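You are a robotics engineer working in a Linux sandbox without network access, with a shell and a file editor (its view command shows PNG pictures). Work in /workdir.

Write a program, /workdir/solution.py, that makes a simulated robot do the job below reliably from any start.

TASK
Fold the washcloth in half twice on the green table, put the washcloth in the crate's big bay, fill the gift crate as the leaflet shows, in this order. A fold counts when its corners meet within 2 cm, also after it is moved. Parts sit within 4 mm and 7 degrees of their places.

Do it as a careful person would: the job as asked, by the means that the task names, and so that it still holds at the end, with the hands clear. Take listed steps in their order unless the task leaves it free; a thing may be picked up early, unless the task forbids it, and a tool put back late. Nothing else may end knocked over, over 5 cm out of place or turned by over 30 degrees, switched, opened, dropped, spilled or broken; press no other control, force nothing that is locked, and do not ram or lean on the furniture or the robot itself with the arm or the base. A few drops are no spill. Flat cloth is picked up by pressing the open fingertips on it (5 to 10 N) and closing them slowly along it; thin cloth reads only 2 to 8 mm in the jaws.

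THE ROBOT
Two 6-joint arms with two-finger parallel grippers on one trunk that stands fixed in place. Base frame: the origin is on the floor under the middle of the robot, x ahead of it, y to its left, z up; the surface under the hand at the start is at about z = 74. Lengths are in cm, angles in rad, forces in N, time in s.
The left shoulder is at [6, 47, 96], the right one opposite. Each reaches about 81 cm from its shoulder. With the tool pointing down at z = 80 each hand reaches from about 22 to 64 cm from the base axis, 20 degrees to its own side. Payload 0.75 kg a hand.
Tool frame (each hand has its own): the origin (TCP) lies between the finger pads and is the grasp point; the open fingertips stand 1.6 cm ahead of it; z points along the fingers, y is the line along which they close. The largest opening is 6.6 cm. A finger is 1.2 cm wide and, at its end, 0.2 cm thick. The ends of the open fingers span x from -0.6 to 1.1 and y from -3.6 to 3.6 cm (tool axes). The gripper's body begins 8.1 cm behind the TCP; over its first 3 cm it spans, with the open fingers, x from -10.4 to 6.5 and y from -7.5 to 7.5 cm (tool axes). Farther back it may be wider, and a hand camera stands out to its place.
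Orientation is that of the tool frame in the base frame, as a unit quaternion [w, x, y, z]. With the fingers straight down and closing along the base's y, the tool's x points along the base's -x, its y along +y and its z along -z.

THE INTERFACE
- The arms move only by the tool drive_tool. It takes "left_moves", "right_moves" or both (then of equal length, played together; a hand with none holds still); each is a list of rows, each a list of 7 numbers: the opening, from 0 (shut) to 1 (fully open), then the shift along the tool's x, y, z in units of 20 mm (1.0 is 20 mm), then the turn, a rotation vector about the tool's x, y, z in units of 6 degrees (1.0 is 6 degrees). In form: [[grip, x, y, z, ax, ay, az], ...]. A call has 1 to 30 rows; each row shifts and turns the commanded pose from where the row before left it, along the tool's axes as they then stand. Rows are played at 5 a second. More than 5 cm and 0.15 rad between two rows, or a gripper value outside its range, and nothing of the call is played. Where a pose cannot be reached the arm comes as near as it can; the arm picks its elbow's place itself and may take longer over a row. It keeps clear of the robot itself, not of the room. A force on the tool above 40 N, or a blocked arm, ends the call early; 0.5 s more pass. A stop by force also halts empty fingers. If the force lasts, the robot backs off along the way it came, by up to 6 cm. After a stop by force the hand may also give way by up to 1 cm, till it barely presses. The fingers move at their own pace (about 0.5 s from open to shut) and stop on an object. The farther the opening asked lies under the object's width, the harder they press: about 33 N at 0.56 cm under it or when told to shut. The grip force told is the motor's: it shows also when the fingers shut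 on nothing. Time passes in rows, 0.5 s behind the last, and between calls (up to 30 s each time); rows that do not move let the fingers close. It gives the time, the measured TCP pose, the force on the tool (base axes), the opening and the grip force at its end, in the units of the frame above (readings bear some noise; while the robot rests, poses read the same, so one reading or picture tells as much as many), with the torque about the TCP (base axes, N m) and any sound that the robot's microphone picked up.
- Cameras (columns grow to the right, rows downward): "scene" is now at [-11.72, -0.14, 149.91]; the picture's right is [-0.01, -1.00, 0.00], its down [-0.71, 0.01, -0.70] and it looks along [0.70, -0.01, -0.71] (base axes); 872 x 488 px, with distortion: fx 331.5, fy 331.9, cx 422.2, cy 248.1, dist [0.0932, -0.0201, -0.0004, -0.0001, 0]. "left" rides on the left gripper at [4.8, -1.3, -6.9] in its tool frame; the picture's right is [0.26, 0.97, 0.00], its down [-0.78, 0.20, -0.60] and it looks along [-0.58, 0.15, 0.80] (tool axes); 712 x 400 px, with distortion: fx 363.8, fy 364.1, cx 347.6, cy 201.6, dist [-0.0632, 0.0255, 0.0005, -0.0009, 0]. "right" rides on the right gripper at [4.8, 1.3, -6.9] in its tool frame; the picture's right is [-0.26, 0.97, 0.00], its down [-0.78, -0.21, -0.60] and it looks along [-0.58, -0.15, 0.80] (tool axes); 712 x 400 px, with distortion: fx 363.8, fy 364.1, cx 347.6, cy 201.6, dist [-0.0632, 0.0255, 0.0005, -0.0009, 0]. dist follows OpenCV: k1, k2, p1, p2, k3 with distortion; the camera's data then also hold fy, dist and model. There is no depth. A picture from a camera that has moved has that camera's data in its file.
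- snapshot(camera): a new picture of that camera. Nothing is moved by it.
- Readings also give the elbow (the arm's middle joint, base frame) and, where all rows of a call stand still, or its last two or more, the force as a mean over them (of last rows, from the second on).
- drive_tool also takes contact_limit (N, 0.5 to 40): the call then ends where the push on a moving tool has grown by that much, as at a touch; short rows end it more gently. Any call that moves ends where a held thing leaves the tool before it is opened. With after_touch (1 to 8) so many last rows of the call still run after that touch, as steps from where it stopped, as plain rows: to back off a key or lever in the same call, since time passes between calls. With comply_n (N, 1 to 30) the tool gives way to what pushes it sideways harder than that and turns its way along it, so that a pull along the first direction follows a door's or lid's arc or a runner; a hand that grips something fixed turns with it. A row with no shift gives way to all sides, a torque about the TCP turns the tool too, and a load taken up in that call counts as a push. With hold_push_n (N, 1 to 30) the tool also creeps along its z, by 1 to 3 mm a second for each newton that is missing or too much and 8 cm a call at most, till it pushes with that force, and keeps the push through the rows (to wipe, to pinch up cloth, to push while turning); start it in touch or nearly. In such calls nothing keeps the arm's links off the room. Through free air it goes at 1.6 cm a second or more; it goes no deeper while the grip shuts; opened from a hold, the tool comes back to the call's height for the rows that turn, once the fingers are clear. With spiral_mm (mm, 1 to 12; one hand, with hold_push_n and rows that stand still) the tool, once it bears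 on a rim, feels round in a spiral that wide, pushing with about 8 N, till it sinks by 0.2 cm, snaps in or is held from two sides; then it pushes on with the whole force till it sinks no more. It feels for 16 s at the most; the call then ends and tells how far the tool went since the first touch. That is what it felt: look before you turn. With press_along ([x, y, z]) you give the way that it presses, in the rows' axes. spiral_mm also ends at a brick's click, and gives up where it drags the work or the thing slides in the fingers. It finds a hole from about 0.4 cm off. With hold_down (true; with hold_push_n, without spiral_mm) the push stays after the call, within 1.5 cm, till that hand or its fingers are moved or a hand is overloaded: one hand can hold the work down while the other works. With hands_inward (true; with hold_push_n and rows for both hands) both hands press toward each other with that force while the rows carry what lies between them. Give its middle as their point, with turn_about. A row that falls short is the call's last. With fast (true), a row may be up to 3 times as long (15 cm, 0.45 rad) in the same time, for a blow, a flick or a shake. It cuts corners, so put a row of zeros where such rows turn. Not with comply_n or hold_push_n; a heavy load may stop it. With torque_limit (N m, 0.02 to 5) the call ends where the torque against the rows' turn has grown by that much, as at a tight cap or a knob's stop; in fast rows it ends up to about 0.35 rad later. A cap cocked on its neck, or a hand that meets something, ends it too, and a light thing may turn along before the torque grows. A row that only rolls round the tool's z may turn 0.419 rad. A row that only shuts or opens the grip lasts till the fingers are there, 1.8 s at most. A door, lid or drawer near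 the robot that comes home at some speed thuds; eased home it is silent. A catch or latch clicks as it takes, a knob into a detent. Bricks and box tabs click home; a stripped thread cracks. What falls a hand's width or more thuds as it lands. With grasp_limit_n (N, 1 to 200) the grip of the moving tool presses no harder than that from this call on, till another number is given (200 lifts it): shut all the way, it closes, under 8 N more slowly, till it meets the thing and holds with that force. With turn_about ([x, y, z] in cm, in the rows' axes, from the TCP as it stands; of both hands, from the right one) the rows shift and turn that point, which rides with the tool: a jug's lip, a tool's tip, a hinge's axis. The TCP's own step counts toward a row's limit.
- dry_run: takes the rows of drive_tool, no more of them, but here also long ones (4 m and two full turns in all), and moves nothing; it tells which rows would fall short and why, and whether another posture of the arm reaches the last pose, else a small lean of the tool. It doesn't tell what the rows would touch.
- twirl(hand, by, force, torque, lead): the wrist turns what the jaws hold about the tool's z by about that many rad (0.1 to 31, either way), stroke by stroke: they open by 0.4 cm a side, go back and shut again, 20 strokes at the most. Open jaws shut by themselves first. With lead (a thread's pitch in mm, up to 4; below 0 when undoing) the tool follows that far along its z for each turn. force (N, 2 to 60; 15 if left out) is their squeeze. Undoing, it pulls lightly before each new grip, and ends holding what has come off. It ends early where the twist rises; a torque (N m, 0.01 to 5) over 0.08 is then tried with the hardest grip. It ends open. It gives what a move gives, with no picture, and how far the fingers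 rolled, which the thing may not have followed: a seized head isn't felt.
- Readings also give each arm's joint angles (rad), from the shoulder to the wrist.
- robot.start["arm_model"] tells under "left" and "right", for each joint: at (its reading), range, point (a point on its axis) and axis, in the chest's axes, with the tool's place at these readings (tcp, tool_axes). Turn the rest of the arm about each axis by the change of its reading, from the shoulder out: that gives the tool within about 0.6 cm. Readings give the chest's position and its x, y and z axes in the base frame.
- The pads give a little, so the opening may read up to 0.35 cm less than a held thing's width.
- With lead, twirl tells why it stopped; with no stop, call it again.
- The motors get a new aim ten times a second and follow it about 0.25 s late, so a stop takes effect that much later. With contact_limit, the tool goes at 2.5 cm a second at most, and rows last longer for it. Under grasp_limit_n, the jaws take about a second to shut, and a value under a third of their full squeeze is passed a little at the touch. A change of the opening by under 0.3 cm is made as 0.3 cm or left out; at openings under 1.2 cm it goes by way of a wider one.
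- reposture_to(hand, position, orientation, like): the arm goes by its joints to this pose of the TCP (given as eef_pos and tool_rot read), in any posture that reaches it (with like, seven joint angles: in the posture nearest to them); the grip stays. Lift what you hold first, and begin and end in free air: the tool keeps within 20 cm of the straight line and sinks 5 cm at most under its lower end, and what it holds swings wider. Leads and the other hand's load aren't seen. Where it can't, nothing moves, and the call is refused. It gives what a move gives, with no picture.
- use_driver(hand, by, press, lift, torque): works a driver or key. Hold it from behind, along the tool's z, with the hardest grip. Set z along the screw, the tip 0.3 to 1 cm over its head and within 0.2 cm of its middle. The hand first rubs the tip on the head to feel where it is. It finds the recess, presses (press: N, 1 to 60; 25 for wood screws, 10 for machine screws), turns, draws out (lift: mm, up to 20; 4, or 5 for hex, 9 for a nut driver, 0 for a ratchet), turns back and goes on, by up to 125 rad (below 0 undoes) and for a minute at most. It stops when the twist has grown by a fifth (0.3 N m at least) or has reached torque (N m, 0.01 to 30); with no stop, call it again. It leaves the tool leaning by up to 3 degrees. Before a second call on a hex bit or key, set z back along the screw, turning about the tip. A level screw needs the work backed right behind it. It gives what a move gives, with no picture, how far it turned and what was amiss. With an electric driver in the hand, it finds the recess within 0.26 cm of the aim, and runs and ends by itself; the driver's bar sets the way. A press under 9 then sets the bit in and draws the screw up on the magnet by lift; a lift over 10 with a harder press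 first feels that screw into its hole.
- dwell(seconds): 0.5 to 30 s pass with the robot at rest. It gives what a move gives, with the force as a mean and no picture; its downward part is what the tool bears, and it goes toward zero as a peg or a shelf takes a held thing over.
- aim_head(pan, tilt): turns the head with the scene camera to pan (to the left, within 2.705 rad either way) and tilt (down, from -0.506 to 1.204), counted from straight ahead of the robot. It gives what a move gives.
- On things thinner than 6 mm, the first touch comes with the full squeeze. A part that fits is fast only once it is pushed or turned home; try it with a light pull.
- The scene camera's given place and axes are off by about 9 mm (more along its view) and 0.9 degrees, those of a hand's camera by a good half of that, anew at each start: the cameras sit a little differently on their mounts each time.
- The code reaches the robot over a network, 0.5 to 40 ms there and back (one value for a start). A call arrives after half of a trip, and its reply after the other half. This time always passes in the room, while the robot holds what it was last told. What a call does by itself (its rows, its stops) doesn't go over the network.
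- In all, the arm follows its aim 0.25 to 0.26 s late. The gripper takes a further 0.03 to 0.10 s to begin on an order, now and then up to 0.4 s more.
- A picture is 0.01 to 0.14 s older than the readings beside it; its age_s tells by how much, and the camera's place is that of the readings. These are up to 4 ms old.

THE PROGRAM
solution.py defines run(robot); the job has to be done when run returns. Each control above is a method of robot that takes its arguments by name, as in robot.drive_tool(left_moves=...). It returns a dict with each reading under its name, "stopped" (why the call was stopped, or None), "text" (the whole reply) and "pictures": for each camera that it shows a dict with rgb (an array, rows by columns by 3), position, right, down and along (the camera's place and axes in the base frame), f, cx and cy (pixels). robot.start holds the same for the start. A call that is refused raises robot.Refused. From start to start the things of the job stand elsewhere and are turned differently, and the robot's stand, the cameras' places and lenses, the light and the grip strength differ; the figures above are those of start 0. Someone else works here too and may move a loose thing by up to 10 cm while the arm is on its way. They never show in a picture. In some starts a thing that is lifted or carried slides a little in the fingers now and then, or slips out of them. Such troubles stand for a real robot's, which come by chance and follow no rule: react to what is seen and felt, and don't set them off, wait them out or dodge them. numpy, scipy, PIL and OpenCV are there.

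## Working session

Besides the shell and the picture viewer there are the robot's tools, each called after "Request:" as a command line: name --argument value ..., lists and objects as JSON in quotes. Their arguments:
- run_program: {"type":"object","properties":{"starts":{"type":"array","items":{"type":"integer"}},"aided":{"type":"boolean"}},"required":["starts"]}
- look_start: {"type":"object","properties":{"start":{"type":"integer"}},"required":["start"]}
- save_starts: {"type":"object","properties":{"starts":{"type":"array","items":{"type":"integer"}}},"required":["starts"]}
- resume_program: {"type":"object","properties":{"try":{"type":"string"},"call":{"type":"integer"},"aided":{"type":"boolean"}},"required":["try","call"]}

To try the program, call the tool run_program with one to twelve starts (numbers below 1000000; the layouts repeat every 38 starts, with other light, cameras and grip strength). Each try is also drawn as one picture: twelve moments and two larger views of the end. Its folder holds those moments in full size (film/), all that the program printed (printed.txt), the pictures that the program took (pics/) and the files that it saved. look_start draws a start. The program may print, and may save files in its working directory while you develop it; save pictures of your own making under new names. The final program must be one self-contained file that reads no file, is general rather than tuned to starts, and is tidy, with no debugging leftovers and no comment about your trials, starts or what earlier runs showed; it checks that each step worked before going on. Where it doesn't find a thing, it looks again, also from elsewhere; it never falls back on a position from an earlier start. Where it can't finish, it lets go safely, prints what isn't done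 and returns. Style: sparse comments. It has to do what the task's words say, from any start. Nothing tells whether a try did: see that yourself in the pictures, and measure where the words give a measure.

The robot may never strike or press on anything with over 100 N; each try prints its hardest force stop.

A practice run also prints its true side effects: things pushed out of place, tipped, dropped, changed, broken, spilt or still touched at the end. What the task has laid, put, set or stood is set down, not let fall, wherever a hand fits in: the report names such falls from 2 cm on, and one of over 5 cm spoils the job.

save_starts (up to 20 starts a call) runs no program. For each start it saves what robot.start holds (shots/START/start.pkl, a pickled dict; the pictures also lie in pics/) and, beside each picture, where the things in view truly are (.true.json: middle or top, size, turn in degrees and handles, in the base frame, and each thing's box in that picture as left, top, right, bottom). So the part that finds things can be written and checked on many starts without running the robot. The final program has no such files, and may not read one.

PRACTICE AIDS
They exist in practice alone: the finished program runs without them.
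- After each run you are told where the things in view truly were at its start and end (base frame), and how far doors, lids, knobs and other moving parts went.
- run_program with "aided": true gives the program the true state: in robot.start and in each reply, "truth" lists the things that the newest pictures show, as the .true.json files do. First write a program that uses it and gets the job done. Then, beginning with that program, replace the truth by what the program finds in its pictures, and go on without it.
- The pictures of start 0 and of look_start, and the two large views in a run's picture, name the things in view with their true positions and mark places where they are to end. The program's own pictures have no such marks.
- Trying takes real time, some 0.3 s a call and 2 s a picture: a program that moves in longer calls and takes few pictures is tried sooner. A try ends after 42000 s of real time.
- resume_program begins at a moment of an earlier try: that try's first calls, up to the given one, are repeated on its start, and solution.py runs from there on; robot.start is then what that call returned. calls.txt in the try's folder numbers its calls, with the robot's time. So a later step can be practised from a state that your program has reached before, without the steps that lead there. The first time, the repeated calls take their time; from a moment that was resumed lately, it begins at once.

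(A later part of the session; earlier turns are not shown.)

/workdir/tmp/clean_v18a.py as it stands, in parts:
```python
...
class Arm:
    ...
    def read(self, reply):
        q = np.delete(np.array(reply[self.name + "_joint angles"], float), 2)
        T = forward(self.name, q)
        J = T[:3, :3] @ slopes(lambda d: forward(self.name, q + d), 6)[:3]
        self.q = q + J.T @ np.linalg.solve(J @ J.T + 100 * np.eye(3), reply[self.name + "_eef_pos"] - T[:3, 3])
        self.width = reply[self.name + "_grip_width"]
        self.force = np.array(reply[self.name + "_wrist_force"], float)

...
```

```bash
cd /workdir && cat > t77.py <<'E'
import glob,re,numpy as np,sys
np.set_printoptions(precision=1,suppress=True,linewidth=200,floatmode='fixed')
for f in sorted(glob.glob('runs/*/log.txt')):
    if f[5:8]<sys.argv[1]: continue
    t=open(f).read(); g=lambda k:[np.array(m.split(),float).reshape(4,3) for m in re.findall(r'CORNERS '+k+r' \[([^\]]*)\]',t)]
    if not g('before fold_first') or not g('end') or not g('final'): continue
    C0=g('before fold_first')[0][:,:2]; d=C0-C0.mean(0); o=[np.argmax(d@k) for k in ((-1,1),(1,1),(1,-1),(-1,-1))]
    E=g('end')[-1][o]; F=g('final')[-1][o]
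    mx=lambda C:round(float(np.linalg.norm(C[:,None,:2]-C[:,:2],axis=2).max()),2)
    D=(F-F[0])-(E-E[0]); J=[np.array(m.split(),float) for m in re.findall(r'FINAL [a-z ]*(?:jar|bottle) \[([^\]]*)\]',t)]
    miss=[np.hypot(j[0]-x,j[1]-y) for j,(x,y) in zip(J,[(x,y) for x in (6.5,0,-6.5) for y in (-6.84,-13.36)])]
    print(f[5:18].replace('/l','').replace('_start',' ').ljust(9),mx(E),mx(F),'dy',D[1:,1],'dx',D[1:,0],'jars',np.round(miss,2).tolist(), [int(float(y)) for y in re.findall(r'FINAL short divider \[[^\]]*\] ([-\d.]+)',t)])
E
python3 t77.py 091; cd runs; for r in 117_start717696 117_start969800 117_start868645 117_start83642; do sed -n 44,72p $r/calls.txt | awk '{printf "%s:%s ",$2,substr($4,1,2)}'; echo; done
```

```text
091 53    1.75 1.75 dy [0.0 0.0 0.0] dx [0.0 0.0 0.0] jars [25.53, 21.39, 22.09, 18.21, 38.26, 41.8] [-90, -86]
091 56    1.36 1.36 dy [0.0 0.0 0.0] dx [ 0.0 -0.0  0.0] jars [0.21, 0.14, 0.25, 0.25, 0.14, 0.06] [-91, -91]
091 61    1.61 1.61 dy [0.0 0.0 0.0] dx [0.0 0.0 0.0] jars [0.3, 0.14, 0.08, 0.16, 0.1, 0.08] [-91, -91]
091 68    1.73 1.82 dy [0.0 0.0 0.0] dx [0.1 0.1 0.0] jars [0.04, 0.21, 0.12, 0.3, 0.04, 0.06] [-90, -90]
091 71    1.58 1.58 dy [0.0 0.0 0.0] dx [0.0 0.1 0.0] jars [0.54, 0.37, 0.42, 0.2, 0.3, 0.34] [-90, -90]
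091 75    1.78 1.72 dy [0.0 0.0 0.0] dx [ 0.0 -0.1 -0.1] jars [0.19, 0.39, 0.12, 0.2, 0.2, 0.12] [-90, -90]
094 77    2.44 2.5 dy [0.0 0.0 0.0] dx [0.0 0.0 0.1] jars [0.26, 0.26, 0.11, 0.2, 0.24, 0.21] [-89, -90]
094 78    1.44 1.5 dy [0.0 0.0 0.0] dx [ 0.0 -0.1 -0.1] jars [0.19, 0.19, 0.2, 0.04, 0.11, 0.14] [-90, -90]
094 79    1.63 1.63 dy [0.0 0.0 0.0] dx [-0.1 -0.1 -0.1] jars [0.06, 0.26, 0.12, 0.06, 0.21, 0.04] [-90, -91]
094 82    1.61 1.61 dy [0.0 0.0 0.0] dx [0.0 0.0 0.0] jars [0.11, 0.24, 0.06, 0.12, 0.06, 0.2] [-90, -90]
094 83    1.43 1.33 dy [-0.1 -0.1 -0.1] dx [ 0.0 -0.1 -0.1] jars [0.06, 0.26, 0.17, 0.12, 0.17, 0.04] [-90, -90]
094 84    1.36 1.44 dy [ 0.0 -0.0 -0.1] dx [0.0 0.0 0.0] jars [0.19, 0.26, 0.12, 0.14, 0.11, 0.14] [-91, -90]
094 88    0.94 0.94 dy [0.0 0.0 0.0] dx [0.0 0.0 0.0] jars [0.11, 0.24, 0.06, 0.12, 0.17, 0.04] [-90, -90]
094 96    0.95 1.0 dy [0.0 0.0 0.0] dx [0.1 0.1 0.0] jars [0.12, 0.06, 0.17, 0.31, 0.3, 0.2] [-90, -89]
095 100/  1.66 1.66 dy [-0.1 -0.1 -0.1] dx [-0.1 -0.1 -0.1] jars [0.12, 0.59, 0.11, 0.21, 0.24, 0.21] [-90, -91]
095 102/  1.25 1.25 dy [ 0.0 -0.1 -0.0] dx [0.1 0.0 0.1] jars [0.12, 0.2, 0.3, 0.06, 0.2, 0.11] [-90, -90]
095 103/  1.1 1.1 dy [0.0 0.0 0.0] dx [0.0 0.0 0.0] jars [23.98, 42.7, 17.61, 41.13, 33.22, 40.05] [-89, -108]
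095 114/  1.77 1.91 dy [ 0.0  0.0 -0.1] dx [0.1 0.1 0.0] jars [0.15, 0.18, 0.15, 0.3, 0.26, 0.08] [-91, -90]
095 118/  1.94 1.94 dy [0.0 0.0 0.0] dx [0.0 0.0 0.0] jars [0.16, 0.26, 0.14, 0.17, 0.2, 0.06] [-90, -90]
095 128/  1.61 1.6 dy [0.0 0.0 0.0] dx [-0.0 -0.1 -0.1] jars [0.12, 0.11, 0.24, 0.04, 0.14, 0.04] [-90, 90]
095 85    1.2 1.2 dy [0.0 0.0 0.0] dx [-0.1 -0.1 -0.1] jars [0.31, 0.11, 0.04, 0.19, 0.24, 0.21] [-90, -91]
095 86    2.35 2.26 dy [0.0 0.0 0.0] dx [0.0 0.0 0.1] jars [0.12, 0.11, 0.11, 0.11, 0.06, 0.12] [-90, -90]
095 95    1.88 1.88 dy [0.0 0.0 0.0] dx [0.0 0.0 0.0] jars [0.33, 0.17, 0.21, 0.11, 0.12, 0.21] [-90, -90]
095 98    1.25 1.25 dy [0.0 0.0 0.0] dx [0.0 0.0 0.0] jars [0.04, 0.06, 0.06, 0.31, 0.12, 0.11] [-90, -90]
102 66    0.95 0.98 dy [0.0 0.0 0.0] dx [0.1 0.1 0.1] jars [0.37, 0.15, 0.19, 0.16, 0.22, 0.25] [-91, -90]
102 67    1.48 1.48 dy [0.0 0.0 0.0] dx [0.1 0.1 0.0] jars [0.04, 0.24, 0.24, 0.19, 0.14, 0.11] [-90, -90]
102 69    1.57 1.61 dy [0.0 0.0 0.0] dx [0.1 0.1 0.1] jars [0.25, 0.06, 0.07, 0.26, 0.35, 0.25] [-91, -91]
102 70    1.43 1.43 dy [-0.1 -0.0 -0.0] dx [-0.1  0.0  0.0] jars [0.21, 0.14, 0.06, 0.24, 0.11, 0.11] [-91, -90]
102 72    0.89 0.89 dy [0.0 0.0 0.0] dx [0.0 0.0 0.0] jars [0.12, 0.16, 0.12, 0.3, 0.19, 0.16] [-91, -90]
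102 73    1.39 1.39 dy [0.0 0.0 0.0] dx [0.0 0.1 0.0] jars [0.24, 0.34, 0.2, 0.12, 0.04, 0.19] [-91, -91]
102 74    1.39 1.39 dy [0.0 0.0 0.0] dx [0.1 0.0 0.0] jars [0.16, 0.06, 0.24, 0.21, 0.04, 0.04] [-90, -90]
73.5:dr 74.3:dr 75.0:dr 75.0:sn 76.5:dr 77.8:dr 81.0:dr 82.1:dr 82.8:re 84.6:dr 84.6:sn 87.6:dr 87.6:sn 88.7:dr 88.7:sn 90.1:dr 91.0:dr 91.0:sn 92.0:dr 92.0:sn 93.5:dr 94.2:dr 95.5:dr 97.4:dr 102.4:dr 102.4:sn 102.7:sn 102.8:sn 107.3:dr 
84.8:dr 85.5:dr 85.5:sn 87.2:dr 88.5:dr 91.4:dr 92.5:dr 93.3:re 95.0:dr 95.0:sn 97.9:dr 97.9:sn 98.8:dr 98.8:sn 100.2:dr 101.1:dr 101.1:sn 102.5:dr 103.4:dr 104.7:dr 106.6:dr 111.1:dr 111.1:sn 111.5:sn 111.6:sn 115.9:dr 116.6:dr 117.4:dr 118.2:dr 
80.2:dr 80.3:sn 81.8:dr 83.1:dr 85.8:dr 87.0:dr 87.7:re 89.5:dr 89.5:sn 92.3:dr 92.4:sn 93.2:dr 93.2:sn 94.7:dr 95.6:dr 95.7:sn 96.7:dr 96.8:sn 98.2:dr 99.6:dr 101.5:dr 106.1:dr 106.1:sn 106.6:sn 106.7:sn 111.0:dr 111.8:dr 112.5:dr 113.4:dr 
72.1:dr 73.0:dr 73.1:sn 74.8:dr 76.1:dr 79.0:dr 80.1:dr 80.8:re 82.4:dr 82.4:sn 85.1:dr 85.2:sn 86.2:dr 86.3:sn 87.7:dr 88.7:dr 88.7:sn 90.2:dr 90.9:dr 92.3:dr 94.2:dr 98.7:dr 98.8:sn 99.3:sn 99.5:sn 103.8:dr 104.5:dr 105.3:dr 106.0:dr 
```

```bash
cd /workdir && cat > t78.py <<'E'
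import glob,re,numpy as np,sys
np.set_printoptions(precision=2,suppress=True,linewidth=200,floatmode='fixed')
G=np.array([(x,y) for x in (6.5,0,-6.5) for y in (-6.84,-13.36)]); A=[]
for f in sorted(glob.glob('runs/*/log.txt')):
    if f[5:8]<'091': continue
    t=open(f).read()
    J=np.array([np.array(m.split(),float) for m in re.findall(r'FINAL [a-z ]*(?:jar|bottle) \[([^\]]*)\]',t)])
    if len(J)<6 or np.abs(J[:,:2]-G).max()>2: continue
    P={}
    for off,tr,es in re.findall(r'placed \[([^\]]*)\] \(true \[([^\]]*)\] est \[([^\]]*)\]',t):
        tr,es=np.array(tr.split(),float),np.array(es.split(),float); k=np.argmin(np.linalg.norm(G-es[:2],axis=1)); P.setdefault(k,[]).append((tr[:2],es[:2]))
    if len(P)<6: continue
    L=np.array(re.findall(r'FINAL long divider \[([^\]]*)\]',t)[0].split(),float)
    a=np.array([[*(P[k][-1][0]-G[k]),*(P[k][-1][1]-G[k]),*(J[k,:2]-G[k]),len(P[k])] for k in range(6)]); A.append(a)
    if np.linalg.norm(a[:,4:6],axis=1).max()>0.33: print(f[5:-8],'long',L); print(a)
A=np.array(A); print(len(A))
print('true-est at placing mean',(A[...,:2]-A[...,2:4]).mean(0).ravel(),'\n sd',(A[...,:2]-A[...,2:4]).std(0).ravel())
print('est mean',A[...,2:4].mean(0).ravel(),'\n sd',A[...,2:4].std(0).ravel())
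print('moved later mean',(A[...,4:6]-A[...,:2]).mean(0).ravel(),'\n sd',(A[...,4:6]-A[...,:2]).std(0).ravel())
print('final mean',A[...,4:6].mean(0).ravel(),'\n sd',A[...,4:6].std(0).ravel(),'tries',A[...,6].mean(0))
E
python3 t78.py; grep -n -A16 "^214 observe\|^213 observe" runs/095_start100/log.txt | cut -c1-220 | head -30
```

```text
091_start71 long [  0.10 -10.00   2.70]
[[ 0.00  0.54  0.12  0.17  0.00  0.54  1.00]
 [ 0.10  0.36 -0.02  0.20  0.10  0.36  1.00]
 [ 0.40  0.14  0.26  0.05  0.40  0.14  1.00]
 [ 0.20 -0.04  0.10 -0.05  0.20 -0.04  1.00]
 [ 0.30  0.04  0.14  0.05  0.30  0.04  2.00]
 [ 0.30  0.16  0.11  0.08  0.30  0.16  3.00]]
091_start75 long [ -0.20 -10.10   2.70]
[[-0.10 -0.16  0.02 -0.13 -0.10 -0.16  1.00]
 [-0.20 -0.34  0.14 -0.14 -0.20 -0.34  1.00]
 [-0.10 -0.06 -0.05 -0.05 -0.10 -0.06  1.00]
 [-0.20 -0.14  0.05 -0.14 -0.20 -0.04  1.00]
 [-0.20  0.04 -0.10  0.03 -0.20  0.04  1.00]
 [-0.10  0.06  0.04 -0.02 -0.10  0.06  1.00]]
095_start100 long [ -0.10 -10.10   2.70]
[[ 0.00 -0.06  0.15 -0.01 -0.10 -0.06  1.00]
 [-0.30 -0.44 -0.06 -0.26 -0.40 -0.44  1.00]
 [ 0.00  0.04  0.02  0.02 -0.10  0.04  1.00]
 [-0.10 -0.04 -0.03  0.04 -0.20  0.06  1.00]
 [-0.10  0.04 -0.09  0.04 -0.20  0.14  1.00]
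 [-0.10 -0.04  0.08  0.01 -0.20  0.06  1.00]]
102_start66 long [  0.09 -10.10   2.70]
[[ 0.00  0.24  0.12  0.19  0.13  0.35  1.00]
 [-0.10 -0.04  0.00 -0.10  0.15 -0.03  1.00]
 [ 0.00  0.14  0.01  0.15  0.13  0.14  2.00]
 [ 0.00  0.06  0.07  0.04  0.15  0.06  2.00]
 [ 0.00 -0.06  0.04 -0.03  0.14 -0.17  1.00]
 [ 0.10 -0.04  0.25  0.05  0.25 -0.05  1.00]]
102_start69 long [  0.19 -10.10   2.70]
[[-0.20  0.04 -0.03 -0.01  0.03  0.25  1.00]
 [-0.20 -0.14 -0.07 -0.04  0.05 -0.03  1.00]
 [-0.10 -0.06 -0.03 -0.05  0.04 -0.06  1.00]
 [ 0.00  0.06  0.01  0.03  0.25  0.06  2.00]
 [ 0.10  0.04  0.19  0.02  0.34 -0.07  1.00]
 [ 0.00  0.06  0.17 -0.01  0.25  0.05  1.00]]
102_start73 long [ -0.10 -10.10   2.70]
[[-0.10  0.04 -0.10  0.01 -0.20  0.14  1.00]
 [-0.20  0.16 -0.19  0.10 -0.30  0.16  1.00]
 [-0.10  0.04 -0.11  0.04 -0.20  0.04  1.00]
 [-0.10 -0.04  0.00 -0.06 -0.10  0.06  1.00]
 [ 0.10 -0.06  0.08 -0.02  0.00  0.04  1.00]
 [ 0.00  0.06  0.04  0.07 -0.10  0.16  1.00]]
29
true-est at placing mean [-0.11  0.01 -0.08 -0.01  0.01 -0.00 -0.00  0.01 -0.01 -0.01 -0.06  0.00] 
 sd [0.07 0.11 0.10 0.10 0.06 0.04 0.09 0.05 0.06 0.04 0.08 0.06]
est mean [ 0.07 -0.01  0.08 -0.02  0.07  0.02  0.05 -0.03  0.06  0.02  0.07 -0.02] 
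 sd [0.10 0.09 0.10 0.10 0.10 0.07 0.13 0.09 0.09 0.07 0.10 0.07]
moved later mean [-0.00  0.01 -0.01 -0.00 -0.02  0.01 -0.02  0.02 -0.00  0.03 -0.01  0.02] 
 sd [0.07 0.06 0.09 0.05 0.07 0.05 0.08 0.05 0.08 0.07 0.07 0.07]
final mean [-0.04  0.00 -0.02 -0.04  0.06  0.03  0.03  0.00  0.05  0.03 -0.00  0.01] 
 sd [0.10 0.18 0.14 0.18 0.13 0.09 0.17 0.10 0.15 0.10 0.14 0.08] tries [1.17 1.21 1.17 1.21 1.07 1.24]
241:213 observe held right 0.75 5.13 [ 0.66 -0.1  -0.04 -0.   -0.02 -0.  ]
242-213 wide 0.30 0.74 0.56 (0.75 0.28)
243:213 observe crate right 0.74 0.56 [-0.08 -0.05 -0.03 -0.    0.   -0.  ]
244-216 hover (true [  6.1 -13.7  10.8] est [  6.52 -13.4   10.8 ] yaw 36.00 45.10 tilt 1 0.20 crate [ 38.2 -30. ])
245-217 low [-0.39 -0.27 -0.77  0.01 -0.   -0.  ] [ 0.2 -0.4  0.1]
246-221 down [-0.05 -0.14  0.    0.01  0.   -0.01] [-0.3 -2.   4.6] (true [  6.2 -13.8   5.5] est [  6.64 -13.43   5.5 ] yaw 37.00 45.20 tilt 1 0.60 crate [ 38.2 -30. ])
247-223 observe crate right 0.77 0.08 [-0.04 -0.   -0.    0.    0.    0.  ]
248-223 wide 1 0.73 1.04 (0.73 0.94)
249-223 observe held right 0.73 1.04 [-0.07 -0.08  0.02  0.01 -0.02 -0.  ]
250-223 placed [-0.06 -0.26  0.01] (true [  6.2 -13.8   5.5] est [  6.44 -13.62   5.49] yaw 36.00 45.00 tilt 0 0.00 crate [ 38.2 -30. ])
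251-223 DONE the blue jar 316.50
252-223 CHECKPOINT s6 call 223
253-225 observe crate None 0.94 0.04 [-0.    0.01 -0.01  0.    0.    0.  ]
254-225 observe rack None 0.94 0.19 [-0.   -0.04  0.02 -0.    0.    0.  ]
255-225 jar pink [ 62.21 -16.98  74.  ] 1.20
256-225 fit [ 62.21 -16.97  73.98] 0.86
257-225 jar green [ 68.99 -26.08  74.  ] 1.20
258-225 fit [ 69.46 -26.09  74.  ] 0.95
259-225 jar white [ 55.07 -22.85  74.  ] 1.20
```

```bash
cd /workdir && sed -n 1,290p src/d_world.py
```

```text
from src.c_robot import *


# Where things are

def boxes_at(T, boxes):
    """Boxes that were moved and turned by quarters."""
    corners = [apply(T, np.reshape(box[:6], (3, 2)).T.astype(float)) for box in boxes]
    return [(*np.c_[P.min(0), P.max(0)].ravel(), box[6]) for P, box in zip(corners, boxes)]


CRATE = [(-10.2, 10.2, -17.1, 17.1, 0, 0.6, "wood"), (-9.6, 9.6, -3.7, -3.1, 0.6, 5.2, "wood"),
         (-10.2, -9.6, -17.1, 17.1, 0, 5.2, "wood"), (9.6, 10.2, -17.1, 17.1, 0, 5.2, "wood"),
         (-9.6, 9.6, -17.1, -16.5, 0, 5.2, "wood"), (-9.6, 9.6, 16.5, 17.1, 0, 5.2, "wood")]
RACK = [(-10.4, 10.4, -5.6, 5.6, 0, 1.4, "rack")]
PLATES = {
    "long": [(-9.5, 9.5, -0.15, 0.15, 0, 2.1, "purple")]
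    + [(a, b, -0.15, 0.15, 2.1, 4.2, "purple") for a, b in ((-9.5, -3.45), (-3.05, 3.05), (3.45, 9.5))],
    "short": [(-6.3, 6.3, -0.15, 0.15, 2.2, 4.2, "purple")]
    + [(a, b, -0.15, 0.15, 0, 2.2, "purple") for a, b in ((-6.3, -0.18), (0.18, 6.3))],
    "card": [(-2.5, 2.5, -0.1, 0.1, 0, 5.6, "card")]}
SLOTS = (("long", pose((0, 4.5, 0.4))), ("short", pose((-3.2, 0, 0.4))), ("short", pose((-3.2, -4.5, 0.4))),
         ("card", pose((7.25, -2.2, 0.4))))


def rack_shape(slots):
    return Shape(RACK + [box for kind, T in slots for box in boxes_at(T, PLATES[kind])])


JARS = {paint: Shape(tubes=[(2.5, 0, 7.05, paint), (1.28, 7.05, 9.76, paint)], step=0.3)
        for paint in ("orange", "blue")}
JARS |= {paint: Shape(tubes=[(2.6, 0, top, paint)], step=0.3)
         for paint, top in (("pink", 7.4), ("green", 7.4), ("white", 6.4), ("black", 6.4))}
LEAFLET = Shape([(0, 1, -21, 21, 0, 28.2, "card")], step=5)
PLAY = np.radians((0.06, 0.1, 0.1, 0.3, 0.3, 0.3))
PARTS = {"scene": slice(0, 6), "crate": slice(6, 9), "rack": slice(9, 12), "left": slice(12, 30),
         "right": slice(30, 48), "held": slice(48, 54)}


def on_plane(view, camera, uv, z):
    d = view.rays(uv) @ camera[:3, :3].T
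    return camera[:3, 3] + d * ((z - camera[2, 3]) / np.minimum(d[..., 2:], -0.05))


def blobs(mask, least=30):
    """Outlines of a mask's patches, the largest first."""
    found = cv2.findContours(mask.astype(np.uint8), cv2.RETR_EXTERNAL, cv2.CHAIN_APPROX_NONE)[0]
    found = sorted(found, key=cv2.contourArea, reverse=True)
    return [c[:, 0].astype(float) for c in found if cv2.contourArea(c) > least]


def rectangle(P):
    """Middle, length, width and the long side's angle of the smallest rectangle round points."""
    middle, (a, b), angle = cv2.minAreaRect(P[:, :2].astype(np.float32))
    return vec(*middle), max(a, b), min(a, b), np.radians(angle + 90 * (b > a))


def locate_jar(view, camera, paint, spots):
    """The spot on which a jar's colour best fills its outline without spilling over, and the score."""
    tubes = JARS[paint].tubes
    spots = spots[view.shows(camera, spots + Z * (tubes[-1][2] - 0.3), paint) > 0.5]
    if not len(spots):
        return None, 0.0
    ahead = unit((spots - camera[:3, 3]) * (1, 1, 0))
    frames = np.stack([ahead, np.cross(Z, ahead), np.broadcast_to(Z, ahead.shape)], 1)
    turn = np.linspace(0, 2 * np.pi, 8, endpoint=False)
    inside = [(0.75 * r * np.cos(a), 0.75 * r * np.sin(a), z) for r, _, top, _ in tubes for a in turn
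              for z in (top - 0.1, top - 1.2)]
    r, _, top, _ = tubes[-1]
    outside = [((r + 0.9) * np.cos(a), (r + 0.9) * np.sin(a), top + 0.2) for a in np.linspace(-1, 1, 5)]
    outside += [(0, s * (tubes[0][0] + 0.8), tubes[0][2] - d) for s in (-1, 1) for d in (0, 1, 2)]
    foot = [(0, s * 1.6, z) for s in (-1, 0, 1) for z in (0.8, 2, 3.2)]
    def share(P, *paints):
        return view.shows(camera, spots[:, None] + np.array(P) @ frames, *paints).mean(1)

    score = share(inside, paint) - share(outside, paint) - 0.5 * share(foot, "table") + 0.2 * share(outside, "table")
    return spots[score.argmax()], score.max()


def table_spots(x0, x1, y0, y1, step):
    return np.stack(np.meshgrid(np.arange(x0, x1, step), np.arange(y0, y1, step), [TABLE]), -1).reshape(-1, 3)


class World:
    """A Kalman filter over the crate, the rack, a held thing and the errors of the scene camera and both arms."""

    def __init__(self, body):
        self.body = body
        arm = np.r_[0.4, 0.4, 0.4, np.radians((0.45, 0.45, 0.45, 0.8, 1, 1, 1.5, 1.5, 2.5)), PLAY]
        self.x = np.zeros(54)
        self.cov = np.diag(np.r_[0.6, 0.6, 1.0, [0.01] * 3, np.zeros(6), arm, arm, np.zeros(6)] ** 2)
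        for arm in body.arms:
            arm.error = self.x[PARTS[arm.name]]
        self.shapes = {"crate": Shape(CRATE), "rack": rack_shape(SLOTS)}
        self.found, self.jars, self.packed, self.leaflet = set(), {}, {}, None
        self.front = self.right_end = self.left_end = self.holder = self.grip = None
        self.tones = {}

    def look(self, arm=None):
        name = arm.name if arm else "scene"
        view = View(self.body.robot.snapshot(camera=name)["pictures"][name])
        view.arm = arm
        for other in self.body.arms:
            if other is arm:
                arm.mask_fingers(view)
            else:
                other.mask_arm(view, self.camera(view))
        tone, share = view.table_tone()
        if share > self.tones.get(name, (0, -1))[1]:
            self.tones[name] = tone, share
        view.sort_colours(self.tones[name][0])
        return view

    def hold(self, arm, shape, grip, doubt):
        """From now on a shape rides with a hand, at about the pose grip in its frame; with no hand it stands there."""
        self.drop()
        self.holder, self.grip, self.shapes["held"] = arm, grip, shape
        self.reset("held", 0, doubt)
        if arm:
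            arm.load = apply(grip, shape.hull[::1 + len(shape.hull) // 120])

    def drop(self):
        if self.holder:
            self.holder.load = np.zeros((0, 3))
        self.holder = self.grip = None

    def in_hand(self, x=None):
        return self.grip @ twist((self.x if x is None else x)[PARTS["held"]])

    def solids(self, *without):
        """Everything known to stand on the table, as shapes and their poses."""
        things = {name: (self.shapes[name], self.place(name)) for name in self.found}
        things |= {paint: (JARS[paint], pose(p)) for paint, p in self.jars.items()}
        things |= {paint: (JARS[paint], self.place("crate") @ pose(p)) for paint, p in self.packed.items()}
        if self.leaflet is not None:
            things["leaflet"] = LEAFLET, self.leaflet
        return [thing for name, thing in things.items() if name not in without]

    def clearance(self, P, radius=0.0, without=(), floor=True):
        """How near points come to things; up to 3 cm is told."""
        radius = np.broadcast_to(radius, len(P))
        least = min(3.0, (P[:, 2] - radius).min() - TABLE) if floor else 3.0
        for shape, T in self.solids(*without):
            Q = apply(inv(T), P)
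            near = np.linalg.norm(Q - shape.middle, axis=1) - radius < shape.radius + least
            if near.any():
                least = min(least, (shape.distance(Q[near]) - radius[near]).min())
        return least

    def place(self, name, x=None):
        x = self.x if x is None else x
        if name == "held":
            return (self.holder.tool(error=x[PARTS[self.holder.name]]) if self.holder else pose()) @ self.in_hand(x)
        x, y, yaw = x[PARTS[name]]
        return pose((x, y, TABLE), rexp(Z * yaw))

    def camera(self, view, x=None):
        x = self.x if x is None else x
        if view.arm:
            return view.arm.tool(error=x[PARTS[view.arm.name]]) @ view.arm.mount
        return view.told @ twist(x[PARTS["scene"]])

    def reset(self, name, value, doubt):
        part = PARTS[name]
        self.x[part] = value
        self.cov[part], self.cov[:, part] = 0, 0
        self.cov[part, part] = np.diag(vec(*doubt) ** 2)

    def age(self):
        """The play in a joint is forgotten as the joint moves."""
        for arm in self.body.arms:
            i = np.arange(len(self.x))[PARTS[arm.name]][12:]
            keep = np.exp(-arm.travel / 0.12 - arm.travel.max() / 1.0)
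            self.x[i] *= keep
            self.cov[i] *= keep[:, None]
            self.cov[:, i] *= keep
            self.cov[i, i] += (1 - keep ** 2) * PLAY ** 2
            arm.travel = np.zeros(6)

    def relation(self, view, name):
        """A thing's pose in the camera as a function of the state, its slopes, and the doubt about it."""
        def seen(x):
            return inv(self.camera(view, x)) @ self.place(name, x)

        H = slopes(lambda d: seen(self.x + d), len(self.x))
        J = slopes(lambda d: twist(d) @ seen(self.x), 6)
        noise = J @ np.diag(vec(0.03, 0.03, 0.06, 0.001, 0.001, 0.001) ** 2) @ J.T
        for _, _, top, _ in self.shapes[name].tubes[:1]:
            tilts = 0.03 * np.array([(0, top, 0, 1, 0, 0), (-top, 0, 0, 0, 1, 0)])
            noise += tilts.T @ tilts
        return seen, H, H @ self.cov @ H.T + noise

    def around(self, name):
        """All that may hide a thing or show behind it."""
        held = [(self.shapes["held"], self.place("held"))] if self.grip is not None and name != "held" else []
        return self.solids(name) + held

    def match(self, view, name):
        """A thing's pose in a picture, the information on it, the share of its edges found, and the surprise."""
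        self.age()
        seen, _, cov = self.relation(view, name)
        reach = 14 if name == "held" and view.arm else 8
        M, info, share = match_shape(view, self.shapes[name], self.place(name), seen(self.x), cov,
                                     self.around(name), reach)
        miss = untwist(inv(seen(self.x)) @ M)
        return M, info, share, miss @ np.linalg.solve(cov, miss)

    def loosen(self, name, times):
        """Allows for a thing having been pushed, or having slid in the fingers."""
        if name != "held":
            spread = np.diag((1.5, 1.5, 0.08))
        elif self.holder:
            spread = slopes(lambda d: twist(d) @ self.in_hand(), 6) * (0.6, 0.02, 0.6, 0.004, 0.1, 0.004)
        else:
            spread = np.diag((1.0, 1.0, 0, 0, 0, 0))
        self.cov[PARTS[name], PARTS[name]] += times ** 2 * spread @ spread.T

    def observe(self, view, name, least=0.55):
        """Takes in what a picture shows of the crate, the rack or the held thing. Tells whether it was found."""
        M, info, share, surprise = self.match(view, name)
        limit = 12 if view.arm or name == "held" else 4
        stages = ((0.3, 0.75), (1, 0.65))
        if name == "held":
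            stages = ((1, 0.75), (3, least))[:2 if self.holder else bool(self.shapes[name].tubes)]
        for times, enough in stages:
            if share >= enough and surprise <= limit:
                break
            cov = self.cov.copy()
            self.loosen(name, times)
            wide = self.match(view, name)
            self.body.note("wide", times, share, surprise, wide[2:])
            if wide[2] > max(0.68 if name == "held" else least, share + (0.15 if surprise <= limit else -0.03)):
                M, info, share, surprise = wide
            else:
                self.cov = cov
        self.body.note("observe", name, view.arm and view.arm.name, share, surprise, untwist(inv(self.relation(view, name)[0](self.x)) @ M))
        if share < least:
            return False
        start = self.x.copy()
        for _ in range(3):
            seen, H, cov = self.relation(view, name)
            gain = self.cov @ H.T @ np.linalg.inv(cov)
            self.x[:] = start + gain @ (untwist(inv(seen(self.x)) @ M) + H @ (self.x - start))
        self.cov -= gain @ (cov - np.linalg.inv(info + np.linalg.inv(cov))) @ gain.T
        self.cov = (self.cov + self.cov.T) / 2
        return True

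    def find(self, view, name):
        """Finds the crate or the rack anywhere in a picture."""
        paints, height, size, turn = {"crate": (("wood",), 3.0, (35, 24), np.pi / 2),
                                      "rack": (("wood", "purple"), 1.5, (22, 14), 0)}[name]
        mask = cv2.morphologyEx(view.mask(*paints).astype(np.uint8), cv2.MORPH_CLOSE, np.ones((3, 3)))
        mask = cv2.morphologyEx(mask, cv2.MORPH_OPEN, np.ones((5, 5)))
        before, tries = (self.x.copy(), self.cov.copy()), []
        for outline in blobs(mask, 300)[:4]:
            middle, length, width, yaw = rectangle(on_plane(view, self.camera(view), outline, TABLE + height))
            for half in (0, np.pi) if np.abs(vec(length, width) / size - 1).max() < 0.35 else ():
                value = (*middle, (yaw + turn + half + np.pi) % (2 * np.pi) - np.pi)
                self.reset(name, value, (1.5, 1.5, 0.08))
                tries.append((self.match(view, name)[2], value))
        if tries:
            self.reset(name, max(tries)[1], (1.5, 1.5, 0.08))
            if self.observe(view, name):
                self.found.add(name)
                return True
        self.x[:], self.cov = before
        return False

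    def track(self, view, name):
        """Looks for the crate or the rack where it stood, and then anywhere."""
        return name in self.found and self.observe(view, name, 0.7) or self.find(view, name)

    def find_table(self, view):
        """The green table's near edge and its ends."""
        spots = table_spots(15, 100, -95, 75, 0.5).reshape(340, 170, 3)
        green = view.shows(self.camera(view), spots, "table", "cloth") > 0.5
        self.front = spots[0, np.argmax(green[130:230].mean(0) > 0.5), 0]
        self.right_end = spots[np.argmax(green[:, 30:].mean(1) > 0.4), 0, 1]
        self.left_end = spots[-1 - np.argmax(green[::-1, 30:].mean(1) > 0.4), 0, 1]

    def find_leaflet(self, view):
        """The leaflet is a tent whose white front rises from the table."""
        camera, best = self.camera(view), 0.6
        across = np.linspace(-20, 20, 9)
        probes = (([(0.25, y, 0.7) for y in across], "white", 0.2), ([(-0.9, y, 0) for y in across], "table", 0.25),
                  ([(0.36 * z, y, z) for y in across for z in (4, 10, 20)], "white", 0.35),
                  ([(0.36 * z, y, z) for y in (-21.8, 21.8) for z in (2, 5)], "table", 0.2))
        spots = table_spots(45, 95, -35, 40, 0.7)
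        spots = spots[view.shows(camera, spots + 2 * Z + 0.7 * X, "table") < 0.5]
        for yaw in range(-30, 31, 2) if len(spots) else ():
```

```bash
cd /workdir && cat > t79.py <<'E'
import glob,re,numpy as np,sys
np.set_printoptions(precision=2,suppress=True,linewidth=200,floatmode='fixed')
G=np.array([(x,y) for x in (6.5,0,-6.5) for y in (-6.84,-13.36)]); A=[]
for f in sorted(glob.glob('runs/*/log.txt')):
    if f[5:8]<'091': continue
    L=open(f).read().splitlines()
    for i,l in enumerate(L):
        m=re.search(r'placed \[([^\]]*)\] \(true \[([^\]]*)\] est \[([^\]]*)\] yaw \S+ (\S+)',l)
        if not m: continue
        tr,es=np.array(m[2].split(),float),np.array(m[3].split(),float); k=np.argmin(np.linalg.norm(G-es[:2],axis=1))
        h=[x for x in L[i-6:i] if 'observe held' in x][-1].split(); c=[x for x in L[i-8:i] if 'observe crate' in x][-1].split()
        A.append((k,*(tr-es)[:2],float(m[4]),float(h[4]),float(c[4]),*(es[:2]-G[k])))
        if np.linalg.norm((tr-es)[:2])>0.22: print(f[5:-8],l[:3],k,(tr-es)[:2],'yaw',m[4],'held',h[3:6],'crate',c[3:6],'est',es[:2]-G[k])
A=np.array(A)
for k in range(6):
    for s in (-1,1):
        a=A[(A[:,0]==k)&(np.sign(A[:,3])==s)]
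        if len(a): print(k,s,len(a),'err',a[:,1:3].mean(0),a[:,1:3].std(0),'share',a[:,4].mean().round(2),a[:,4].min(),'crate',a[:,5].mean().round(2),'est',a[:,6:].mean(0),a[:,6:].std(0))
E
python3 t79.py; sed -n 1,400p src/b_vision.py | grep -n "def match_shape" -A42
```

```text
091_start61 185 0 [-0.32 -0.17] yaw 45.00 held ['right', '0.69', '1.24'] crate ['right', '0.72', '0.19'] est [ 0.12 -0.09]
091_start68 272 3 [0.23 0.03] yaw 45.00 held ['right', '0.97', '0.92'] crate ['right', '0.86', '5.22'] est [-0.33  0.13]
091_start71 201 0 [-0.12  0.37] yaw -45.00 held ['right', '0.65', '1.60'] crate ['right', '0.63', '1.04'] est [0.12 0.17]
091_start75 225 1 [-0.34 -0.20] yaw 45.00 held ['right', '0.61', '0.28'] crate ['right', '0.73', '3.10'] est [ 0.14 -0.14]
091_start75 266 3 [-0.25  0.00] yaw -45.00 held ['right', '0.86', '2.54'] crate ['right', '0.60', '0.57'] est [ 0.05 -0.14]
094_start88 226 1 [-0.33 -0.09] yaw 45.00 held ['right', '0.67', '0.55'] crate ['right', '0.59', '2.23'] est [ 0.13 -0.05]
095_start100 223 1 [-0.24 -0.18] yaw 45.00 held ['right', '0.73', '1.04'] crate ['right', '0.77', '0.08'] est [-0.06 -0.26]
095_start85 191 0 [-0.13  0.19] yaw -45.00 held ['right', '0.69', '0.72'] crate ['right', '0.67', '1.10'] est [-0.07  0.05]
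102_start67 247 1 [-0.15 -0.17] yaw 45.00 held ['right', '0.72', '1.32'] crate ['right', '0.73', '0.18'] est [ 0.15 -0.27]
102_start67 258 1 [-0.19 -0.13] yaw 45.00 held ['right', '0.72', '0.87'] crate ['right', '0.73', '3.84'] est [ 0.09 -0.11]
102_start74 213 0 [-0.22 -0.26] yaw 45.00 held ['right', '0.77', '2.96'] crate ['right', '0.80', '0.51'] est [0.22 0.10]
0 -1 8 err [-0.10  0.13] [0.05 0.10] share 0.71 0.65 crate 0.65 est [0.01 0.05] [0.08 0.10]
0 1 26 err [-0.10 -0.04] [0.08 0.06] share 0.74 0.64 crate 0.77 est [ 0.06 -0.03] [0.16 0.10]
1 -1 12 err [-0.01  0.08] [0.06 0.06] share 0.84 0.7 crate 0.69 est [0.04 0.05] [0.11 0.09]
1 1 23 err [-0.12 -0.08] [0.09 0.06] share 0.71 0.61 crate 0.68 est [ 0.04 -0.10] [0.17 0.09]
2 -1 18 err [ 0.03 -0.02] [0.06 0.04] share 0.95 0.88 crate 0.75 est [0.11 0.07] [0.14 0.07]
2 1 16 err [-0.01  0.01] [0.06 0.04] share 0.92 0.86 crate 0.7 est [ 0.07 -0.01] [0.11 0.07]
3 -1 18 err [-0.02  0.03] [0.10 0.03] share 0.89 0.82 crate 0.62 est [ 0.11 -0.04] [0.10 0.08]
3 1 17 err [ 0.04 -0.01] [0.07 0.05] share 0.94 0.84 crate 0.77 est [-0.00  0.00] [0.20 0.10]
4 -1 16 err [ 0.00 -0.02] [0.08 0.03] share 0.96 0.87 crate 0.73 est [0.08 0.02] [0.12 0.10]
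4 1 15 err [-0.00 -0.00] [0.05 0.05] share 0.97 0.91 crate 0.79 est [0.08 0.02] [0.09 0.04]
5 -1 14 err [-0.06  0.01] [0.07 0.04] share 0.73 0.56 crate 0.77 est [ 0.12 -0.01] [0.07 0.13]
5 1 22 err [-0.04 -0.00] [0.10 0.06] share 0.73 0.6 crate 0.8 est [ 0.06 -0.02] [0.13 0.10]
304:def match_shape(view, shape, T, expected, cov, others=(), reach=8):
305-    """Fits a shape that stands at T and is expected, with doubt cov, at a pose in the camera."""
306-    def edges(M):
307-        return visible_edges(view, T @ inv(M), shape, T, others)
308-
309-    first = edges(expected)
310-    if len(first[0]) < 12:
311-        return expected, np.zeros((6, 6)), 0.0
312-    best = fit_edges(view, expected, first, cov, (reach, 0.6 * reach, 3, 2, 2))
313-    if best[2] < 0.8:
314-        for M in search_edges(view, expected, first, cov):
315-            best = max(best, fit_edges(view, M, edges(M), cov, expected=expected), key=lambda fit: fit[2])
316-    M, (P, D, step, width) = best[0], edges(best[0])
317-    if shape.tubes:
318-        # Round things mirror and shade, so the colour steps are taken as they come.
319-        uv, n = image_normals(view, apply(M, P), D @ M[:3, :3].T)
320-        soft, n = cv2.blur(view.img, (3, 3)), 2.5 * n * width[:, None]
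321-        step = 90 * unit(view.sample(uv + n, soft) - view.sample(uv - n, soft) + 1e-3)
322-    return fit_edges(view, M, (P, D, step, width), cov, (3, 2, 2), expected)
```

```bash
cd /workdir && cat off.py; grep -n "^class Shape" -A62 src/b_vision.py; grep -n "^def visible_edges" -A32 src/b_vision.py; grep -n "^def fit_edges" -A45 src/b_vision.py; sed -n 290,330p src/d_world.py
```

```text
"""offline helpers: a job from a checkpoint or from the truth, pictures from run folders"""
import glob,json,pickle,importlib,sys
import numpy as np,cv2
from truth import things
M=importlib.import_module('src.'+sorted(glob.glob('src/[a-z]_*.py'))[-1][4:-3]); globals().update({k:v for k,v in vars(M).items() if k[0]!='_'})
np.set_printoptions(precision=2,suppress=True,linewidth=200)
class Fake:
    Refused=Exception
    def __init__(s,n=0): s.start=pickle.load(open(f'shots/{n}/start.pkl','rb'))
def rundir(run): return sorted(glob.glob(f'runs/{run}*'))[0]
def from_cp(run,tag,cls=None):
    job=(cls or Setup)(Fake()); d=pickle.load(open(f'{rundir(run)}/cp_{tag}.pkl','rb')); d['body'].pop('robot',None)
    if len(d['world']['x'])==48: d['world']['x']=np.r_[d['world']['x'],np.zeros(6)]; d['world']['cov']=np.pad(d['world']['cov'],(0,6)); d['world']['tones']=d['body'].pop('tones')
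    for k,v in d.get('shapes',{}).items(): job.world.shapes[k]=Shape(*v)
    job.__dict__.update(d['job']); job.world.__dict__.update(d['world']); job.body.__dict__.update(d['body'])
    for a,x in zip(job.arms,d['arms']): a.__dict__.update(x); a.error=job.world.x[PARTS[a.name]]
    job.world.holder=getattr(job,d['holder']) if d.get('holder') else None
    return job
def pic(path):
    p=json.load(open(path[:-4]+'.json')); p['rgb']=cv2.imread(path)[...,::-1]; return p
def view_of(job,run,name):
    v=View(pic(f'{rundir(run)}/pics/{name}.png')); cam=name.split('_')[1]; v.arm=None if cam=='scene' else getattr(job.body,cam)
    if v.arm: v.arm.mask_fingers(v)
    v.sort_colours(job.world.tones[cam][0]); return v
NAMES={'orange':'bath oil bottle','blue':'bath foam bottle','pink':'bath salt jar','green':'body scrub jar','white':'body butter jar','black':'clay mask jar'}
def mid(t): return np.array(t.get('centre',t.get('top')))
def from_truth(s,cls=None):
    job=(cls or Setup)(Fake(s)); t=things(s); w=job.world
    yaw=lambda n: np.radians([v for k,v in t[n][0].items() if 'yaw' in k or 'turn' in k][0])
    w.x[PARTS['crate']]=*(mid(t["crate's big bay"][0])[:2]-(0,6.7)),0
    if 'divider rack' not in t: t['divider rack']=[dict(t['long divider'][0])]; r=t['divider rack'][0]; r['centre']=mid(r)-rz(r['yaw'])@vec(0,4.5,0)
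    w.x[PARTS['rack']]=*mid(t['divider rack'][0])[:2],yaw('divider rack'); w.found={'crate','rack'}
    w.jars={k:vec(*mid(t[n][0])[:2],74) for k,n in NAMES.items() if n in t}
    if 'gift leaflet' in t:
        R=rexp(Z*(yaw('gift leaflet')+np.pi/2)); w.leaflet=pose(vec(*mid(t['gift leaflet'][0])[:2],74)-R@vec(9.7,0,0),R@ry(20))
    for a in job.arms: a.aim=a.q=a.joints(pose((36,45*a.side,101),DOWN))
    return job,t
118:class Shape:
119-    """Boxes (x0, x1, y0, y1, z0, z1, paint) and upright cylinders (radius, z0, z1, paint)."""
120-
121-    def __init__(self, boxes=(), tubes=(), step=0.5):
122-        self.boxes, self.tubes = list(boxes), list(tubes)
123-        P, D = [np.zeros((0, 3))], [np.zeros((0, 3))]
124-        for box in self.boxes:
125-            span = np.reshape(box[:6], (3, 2)).astype(float)
126-            for a in range(3):
127-                length = span[a, 1] - span[a, 0]
128-                n = max(1, int(round(length / step)))
129-                for u in span[(a + 1) % 3]:
130-                    for v in span[(a + 2) % 3]:
131-                        p = np.zeros((n, 3))
132-                        p[:, a] = span[a, 0] + (np.arange(n) + 0.5) * length / n
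133-                        p[:, (a + 1) % 3], p[:, (a + 2) % 3] = u, v
134-                        P.append(p)
135-                        D.append(np.tile(np.eye(3)[a], (n, 1)))
136-        feet = []
137-        for r, z0, z1, _ in self.tubes:
138-            a = np.linspace(0, 2 * np.pi, int(2 * np.pi * r / step) + 1)[1:]
139-            P.append(np.c_[r * np.cos(a), r * np.sin(a), np.full(len(a), z1)])
140-            D.append(np.c_[-np.sin(a), np.cos(a), 0 * a])
141-            feet.append(P[-1] + Z * (z0 - z1))
142-        self.P, self.D, self.step = np.vstack(P), np.vstack(D), step
143-        self.hull = np.vstack(P + feet)
144-        self.middle = (self.hull.min(0) + self.hull.max(0)) / 2
145-        self.radius = np.linalg.norm(self.hull - self.middle, axis=1).max()
146-
147-    def edges(self, eye):
148-        P, D = [self.P], [self.D]
149-        for r, z0, z1, _ in self.tubes:
150-            d = np.hypot(eye[0], eye[1])
151-            z = np.arange(z0 + self.step / 2, z1, self.step)
152-            for s in (-1, 1) if d > r else ():
153-                a = np.arctan2(eye[1], eye[0]) + s * np.arccos(r / d)
154-                P.append(np.c_[np.full(len(z), r * np.cos(a)), np.full(len(z), r * np.sin(a)), z])
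155-                D.append(np.tile(Z, (len(z), 1)))
156-        return np.vstack(P), np.vstack(D)
157-
158-    def distance(self, P):
159-        """Signed distance from each point to the nearest solid."""
160-        gaps = [np.abs(P - np.reshape(b[:6], (3, 2)).mean(1)) - np.ptp(np.reshape(b[:6], (3, 2)), axis=1) / 2
161-                for b in self.boxes]
162-        gaps += [np.c_[np.hypot(P[:, 0], P[:, 1]) - r, np.abs(P[:, 2] - (z0 + z1) / 2) - (z1 - z0) / 2]
163-                 for r, z0, z1, _ in self.tubes]
164-        return np.min([np.linalg.norm(np.maximum(g, 0), axis=1) + np.minimum(g.max(1), 0) for g in gaps], 0)
165-
166-    def hits(self, o, d):
167-        """Yields depth, face axis and paint of each solid along the rays."""
168-        d = np.where(np.abs(d) < 1e-9, 1e-9, d)
169-        for box in self.boxes:
170-            a, b = (np.array(box[0:6:2]) - o) / d, (np.array(box[1:6:2]) - o) / d
171-            near = np.minimum(a, b)
172-            t = near.max(1)
173-            yield np.where((t < np.maximum(a, b).min(1)) & (t > 0), t, np.inf), near.argmax(1), box[6]
174-        for r, z0, z1, paint in self.tubes:
175-            A, B = (d[:, :2] ** 2).sum(1), d[:, :2] @ o[:2]
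176-            disc = B * B - A * (o[:2] @ o[:2] - r * r)
177-            root = np.sqrt(np.maximum(disc, 0))
178-            a, b = (z0 - o[2]) / d[:, 2], (z1 - o[2]) / d[:, 2]
179-            side, cap = (-B - root) / A, np.minimum(a, b)
180-            t = np.maximum(side, cap)
206:def visible_edges(view, camera, shape, T, others=()):
207-    """Edge points of a shape that should show, with the colour step across each and its width in pixels."""
208-    M = inv(camera) @ T
209-    P, D = shape.edges(inv(M)[:3, 3])
210-    C = apply(M, P)
211-    uv, n = image_normals(view, C, D @ M[:3, :3].T)
212-    height = apply(T, P)[:, 2] - TABLE
213-    m = (C[:, 2] > 2) & view.sees(uv) & (height > min(0.7, height.max() - 0.5))
214-    P, D, C, uv, n = P[m], D[m], C[m], uv[m], n[m]
215-    scene = [(shape, T), *others]
216-    (d0, c0, i0), (d1, c1, i1) = (cast(camera, view.rays(uv + s * 0.4 * n), scene) for s in (-1, 1))
217-    far = np.linalg.norm(C, axis=1)
218-    slack = (0.8 if shape.tubes else 0.25) + 0.015 * far
219-    own = ((i0 == 0) & (np.abs(d0 - far) < slack)) | ((i1 == 0) & (np.abs(d1 - far) < slack))
220-    m = own & (np.minimum(d0, d1) > far - slack) & (np.linalg.norm(c1 - c0, axis=1) > 25)
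221-    return P[m], D[m], (c1 - c0)[m], np.maximum(1, (0.05 if shape.tubes else 0) * view.f[0] / far[m])
222-
223-
224-def find_steps(view, uv, n, step, reach):
225-    """Offset along each normal to the expected colour step, and how clear it is."""
226-    s = np.arange(-reach - 2, reach + 2.01, 0.5)
227-    line = uv[:, None] + s[:, None] * n[:, None]
228-    t = np.stack([n[:, 1], -n[:, 0]], -1)[:, None]
229-    profile = sum(view.sample(line + k * t) for k in (-2, -1, 0, 1, 2)) / 5
230-    slope = profile[:, 3:] + profile[:, 2:-1] - profile[:, 1:-2] - profile[:, :-3]
231-    s = (s[1:-2] + s[2:-1]) / 2
232-    size = np.linalg.norm(step, axis=1)
233-    along = np.einsum("ijk,ik->ij", slope, step / size[:, None])
234-    g = (along - 0.5 * np.sqrt(np.maximum((slope ** 2).sum(-1) - along ** 2, 0))) / size[:, None]
235-    peak = (g[:, 1:-1] >= g[:, :-2]) & (g[:, 1:-1] > g[:, 2:])
236-    merit = np.where(peak, np.minimum(g[:, 1:-1], 0.6) * np.exp(-0.7 * (s[1:-1] / reach) ** 2), -1)
237-    i, k = np.arange(len(uv)), merit.argmax(1) + 1
238-    a, b, c = along[i, k - 1], along[i, k], along[i, k + 1]
255:def fit_edges(view, M, edges, cov, reaches=(8, 5, 3, 2, 2), expected=None):
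256-    """Refines a shape's pose M in the camera; cov is the doubt about the expected pose, in the shape's frame.
257-    Gives the pose, the information that the picture holds on it and the share of edges found."""
258-    start, prior = M if expected is None else expected, np.linalg.inv(cov)
259-    info, share = np.zeros((6, 6)), 0.0
260-    if len(edges[0]) < 6:
261-        return M, info, share
262-    for reach in reaches:
263-        offset, clear, J = edge_terms(view, M, edges, reach)
264-        x0, x = untwist(inv(start) @ M), np.zeros(6)
265-        for scale in (reach / 2, reach / 4, reach / 4):
266-            w = clear / (1 + ((offset - J @ x) / scale) ** 2) ** 2 / (0.35 * reach) ** 2
267-            info = (J * w[:, None]).T @ J
268-            x = np.linalg.solve(info + prior, J.T @ (w * offset) - prior @ x0)
269-        M = M @ twist(x)
270-        share = np.mean((clear > 0.15) & (np.abs(offset - J @ x) < 1.0))
271-    return M, info, share
272-
273-
274-def search_edges(view, M, edges, cov, count=6):
275-    """Poses within cov at which the picture shows most of the expected colour steps."""
276-    rng = np.random.default_rng(0)
277-    pick = rng.permutation(len(edges[0]))[:160]
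278-    P, D, step = (e[pick] for e in edges[:3])
279-    _, n = image_normals(view, apply(M, P), D @ M[:3, :3].T)
280-    step = unit(step).astype(np.float32)
281-    root = np.linalg.cholesky(cov)
282-    spread = np.median(np.std([view.project(apply(M @ twist(root @ z), P)) for z in rng.normal(size=(20, 6))], 0))
283-    zs = rng.normal(size=(2500, 6)) * 1.2
284-    for blur, width in ((spread / 5, 0.3), (spread / 9, 0.15), (spread / 16, 0.07), (spread / 25, 0)):
285-        blur = max(blur, 1.0)
286-        soft = cv2.GaussianBlur(view.img, (0, 0), blur * 0.7)
287-        x = zs @ root.T
288-        C = np.einsum("kij,nj->kni", Rotation.from_rotvec(x[:, 3:]).as_matrix(), P) + x[:, None, :3]
289-        uv = view.project(apply(M, C))
290-        g = view.sample(uv + blur * n, soft) - view.sample(uv - blur * n, soft)
291-        along = (g * step).sum(-1)
292-        match = np.clip(along - 0.5 * np.sqrt(np.maximum((g * g).sum(-1) - along ** 2, 0)), -15, 40) / 40
293-        score = (match * view.sees(uv)).mean(1) - 0.002 * (zs * zs).sum(1)
294-        zs = zs[np.argsort(-score)]
295-        if width:
296-            zs = np.vstack([zs[:40], np.repeat(zs[:40], 25, 0) + width * rng.normal(size=(1000, 6))])
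297-    keep = [zs[0]]
298-    for z in zs[1:200]:
299-        if len(keep) < count and min(np.linalg.norm(z - k) for k in keep) > 0.8:
300-            keep.append(z)
        for yaw in range(-30, 31, 2) if len(spots) else ():
            score = sum(weight * view.shows(camera, spots[:, None] + np.array(P) @ rz(yaw).T, paint).mean(1)
                        for P, paint, weight in probes)
            if score.max() > best:
                best, self.leaflet = score.max(), pose(spots[score.argmax()], rz(yaw) @ ry(20))

    def find_jar(self, view, paint):
        """Looks for a jar where it stood and then all over the green table, and takes note of where it stands."""
        camera, known = self.camera(view), self.jars.get(paint)
        areas = [table_spots(self.front, 100, self.right_end, 30, 0.5)]
        if known is not None:
            areas.insert(0, table_spots(known[0] - 2, known[0] + 2, known[1] - 2, known[1] + 2, 0.4))
        for spots in areas:
            for shape, T in self.solids(*JARS):
                spots = spots[shape.distance(apply(inv(T), spots + 0.3 * Z)) > 1.5]
            if self.leaflet is not None:
                Q = apply(inv(self.leaflet), spots)
                spots = spots[(Q[:, 0] < 0) | (np.abs(Q[:, 1]) > 22)]
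            spot, score = locate_jar(view, camera, paint, spots)
            self.body.note("jar", paint, spot, score)
            if score > 0.45:
                T, cov = pose(spot), np.diag(vec(0.5, 0.5, 0.1, 1e-3, 1e-3, 1e-3) ** 2)
                M, _, share = match_shape(view, JARS[paint], T, inv(camera) @ T, cov, self.solids(paint))
                self.body.note("fit", (camera @ M)[:3, 3], share)
                if share > 0.72:
                    self.jars[paint] = vec(*(camera @ M)[:2, 3], TABLE)
                    return True
        return False
```

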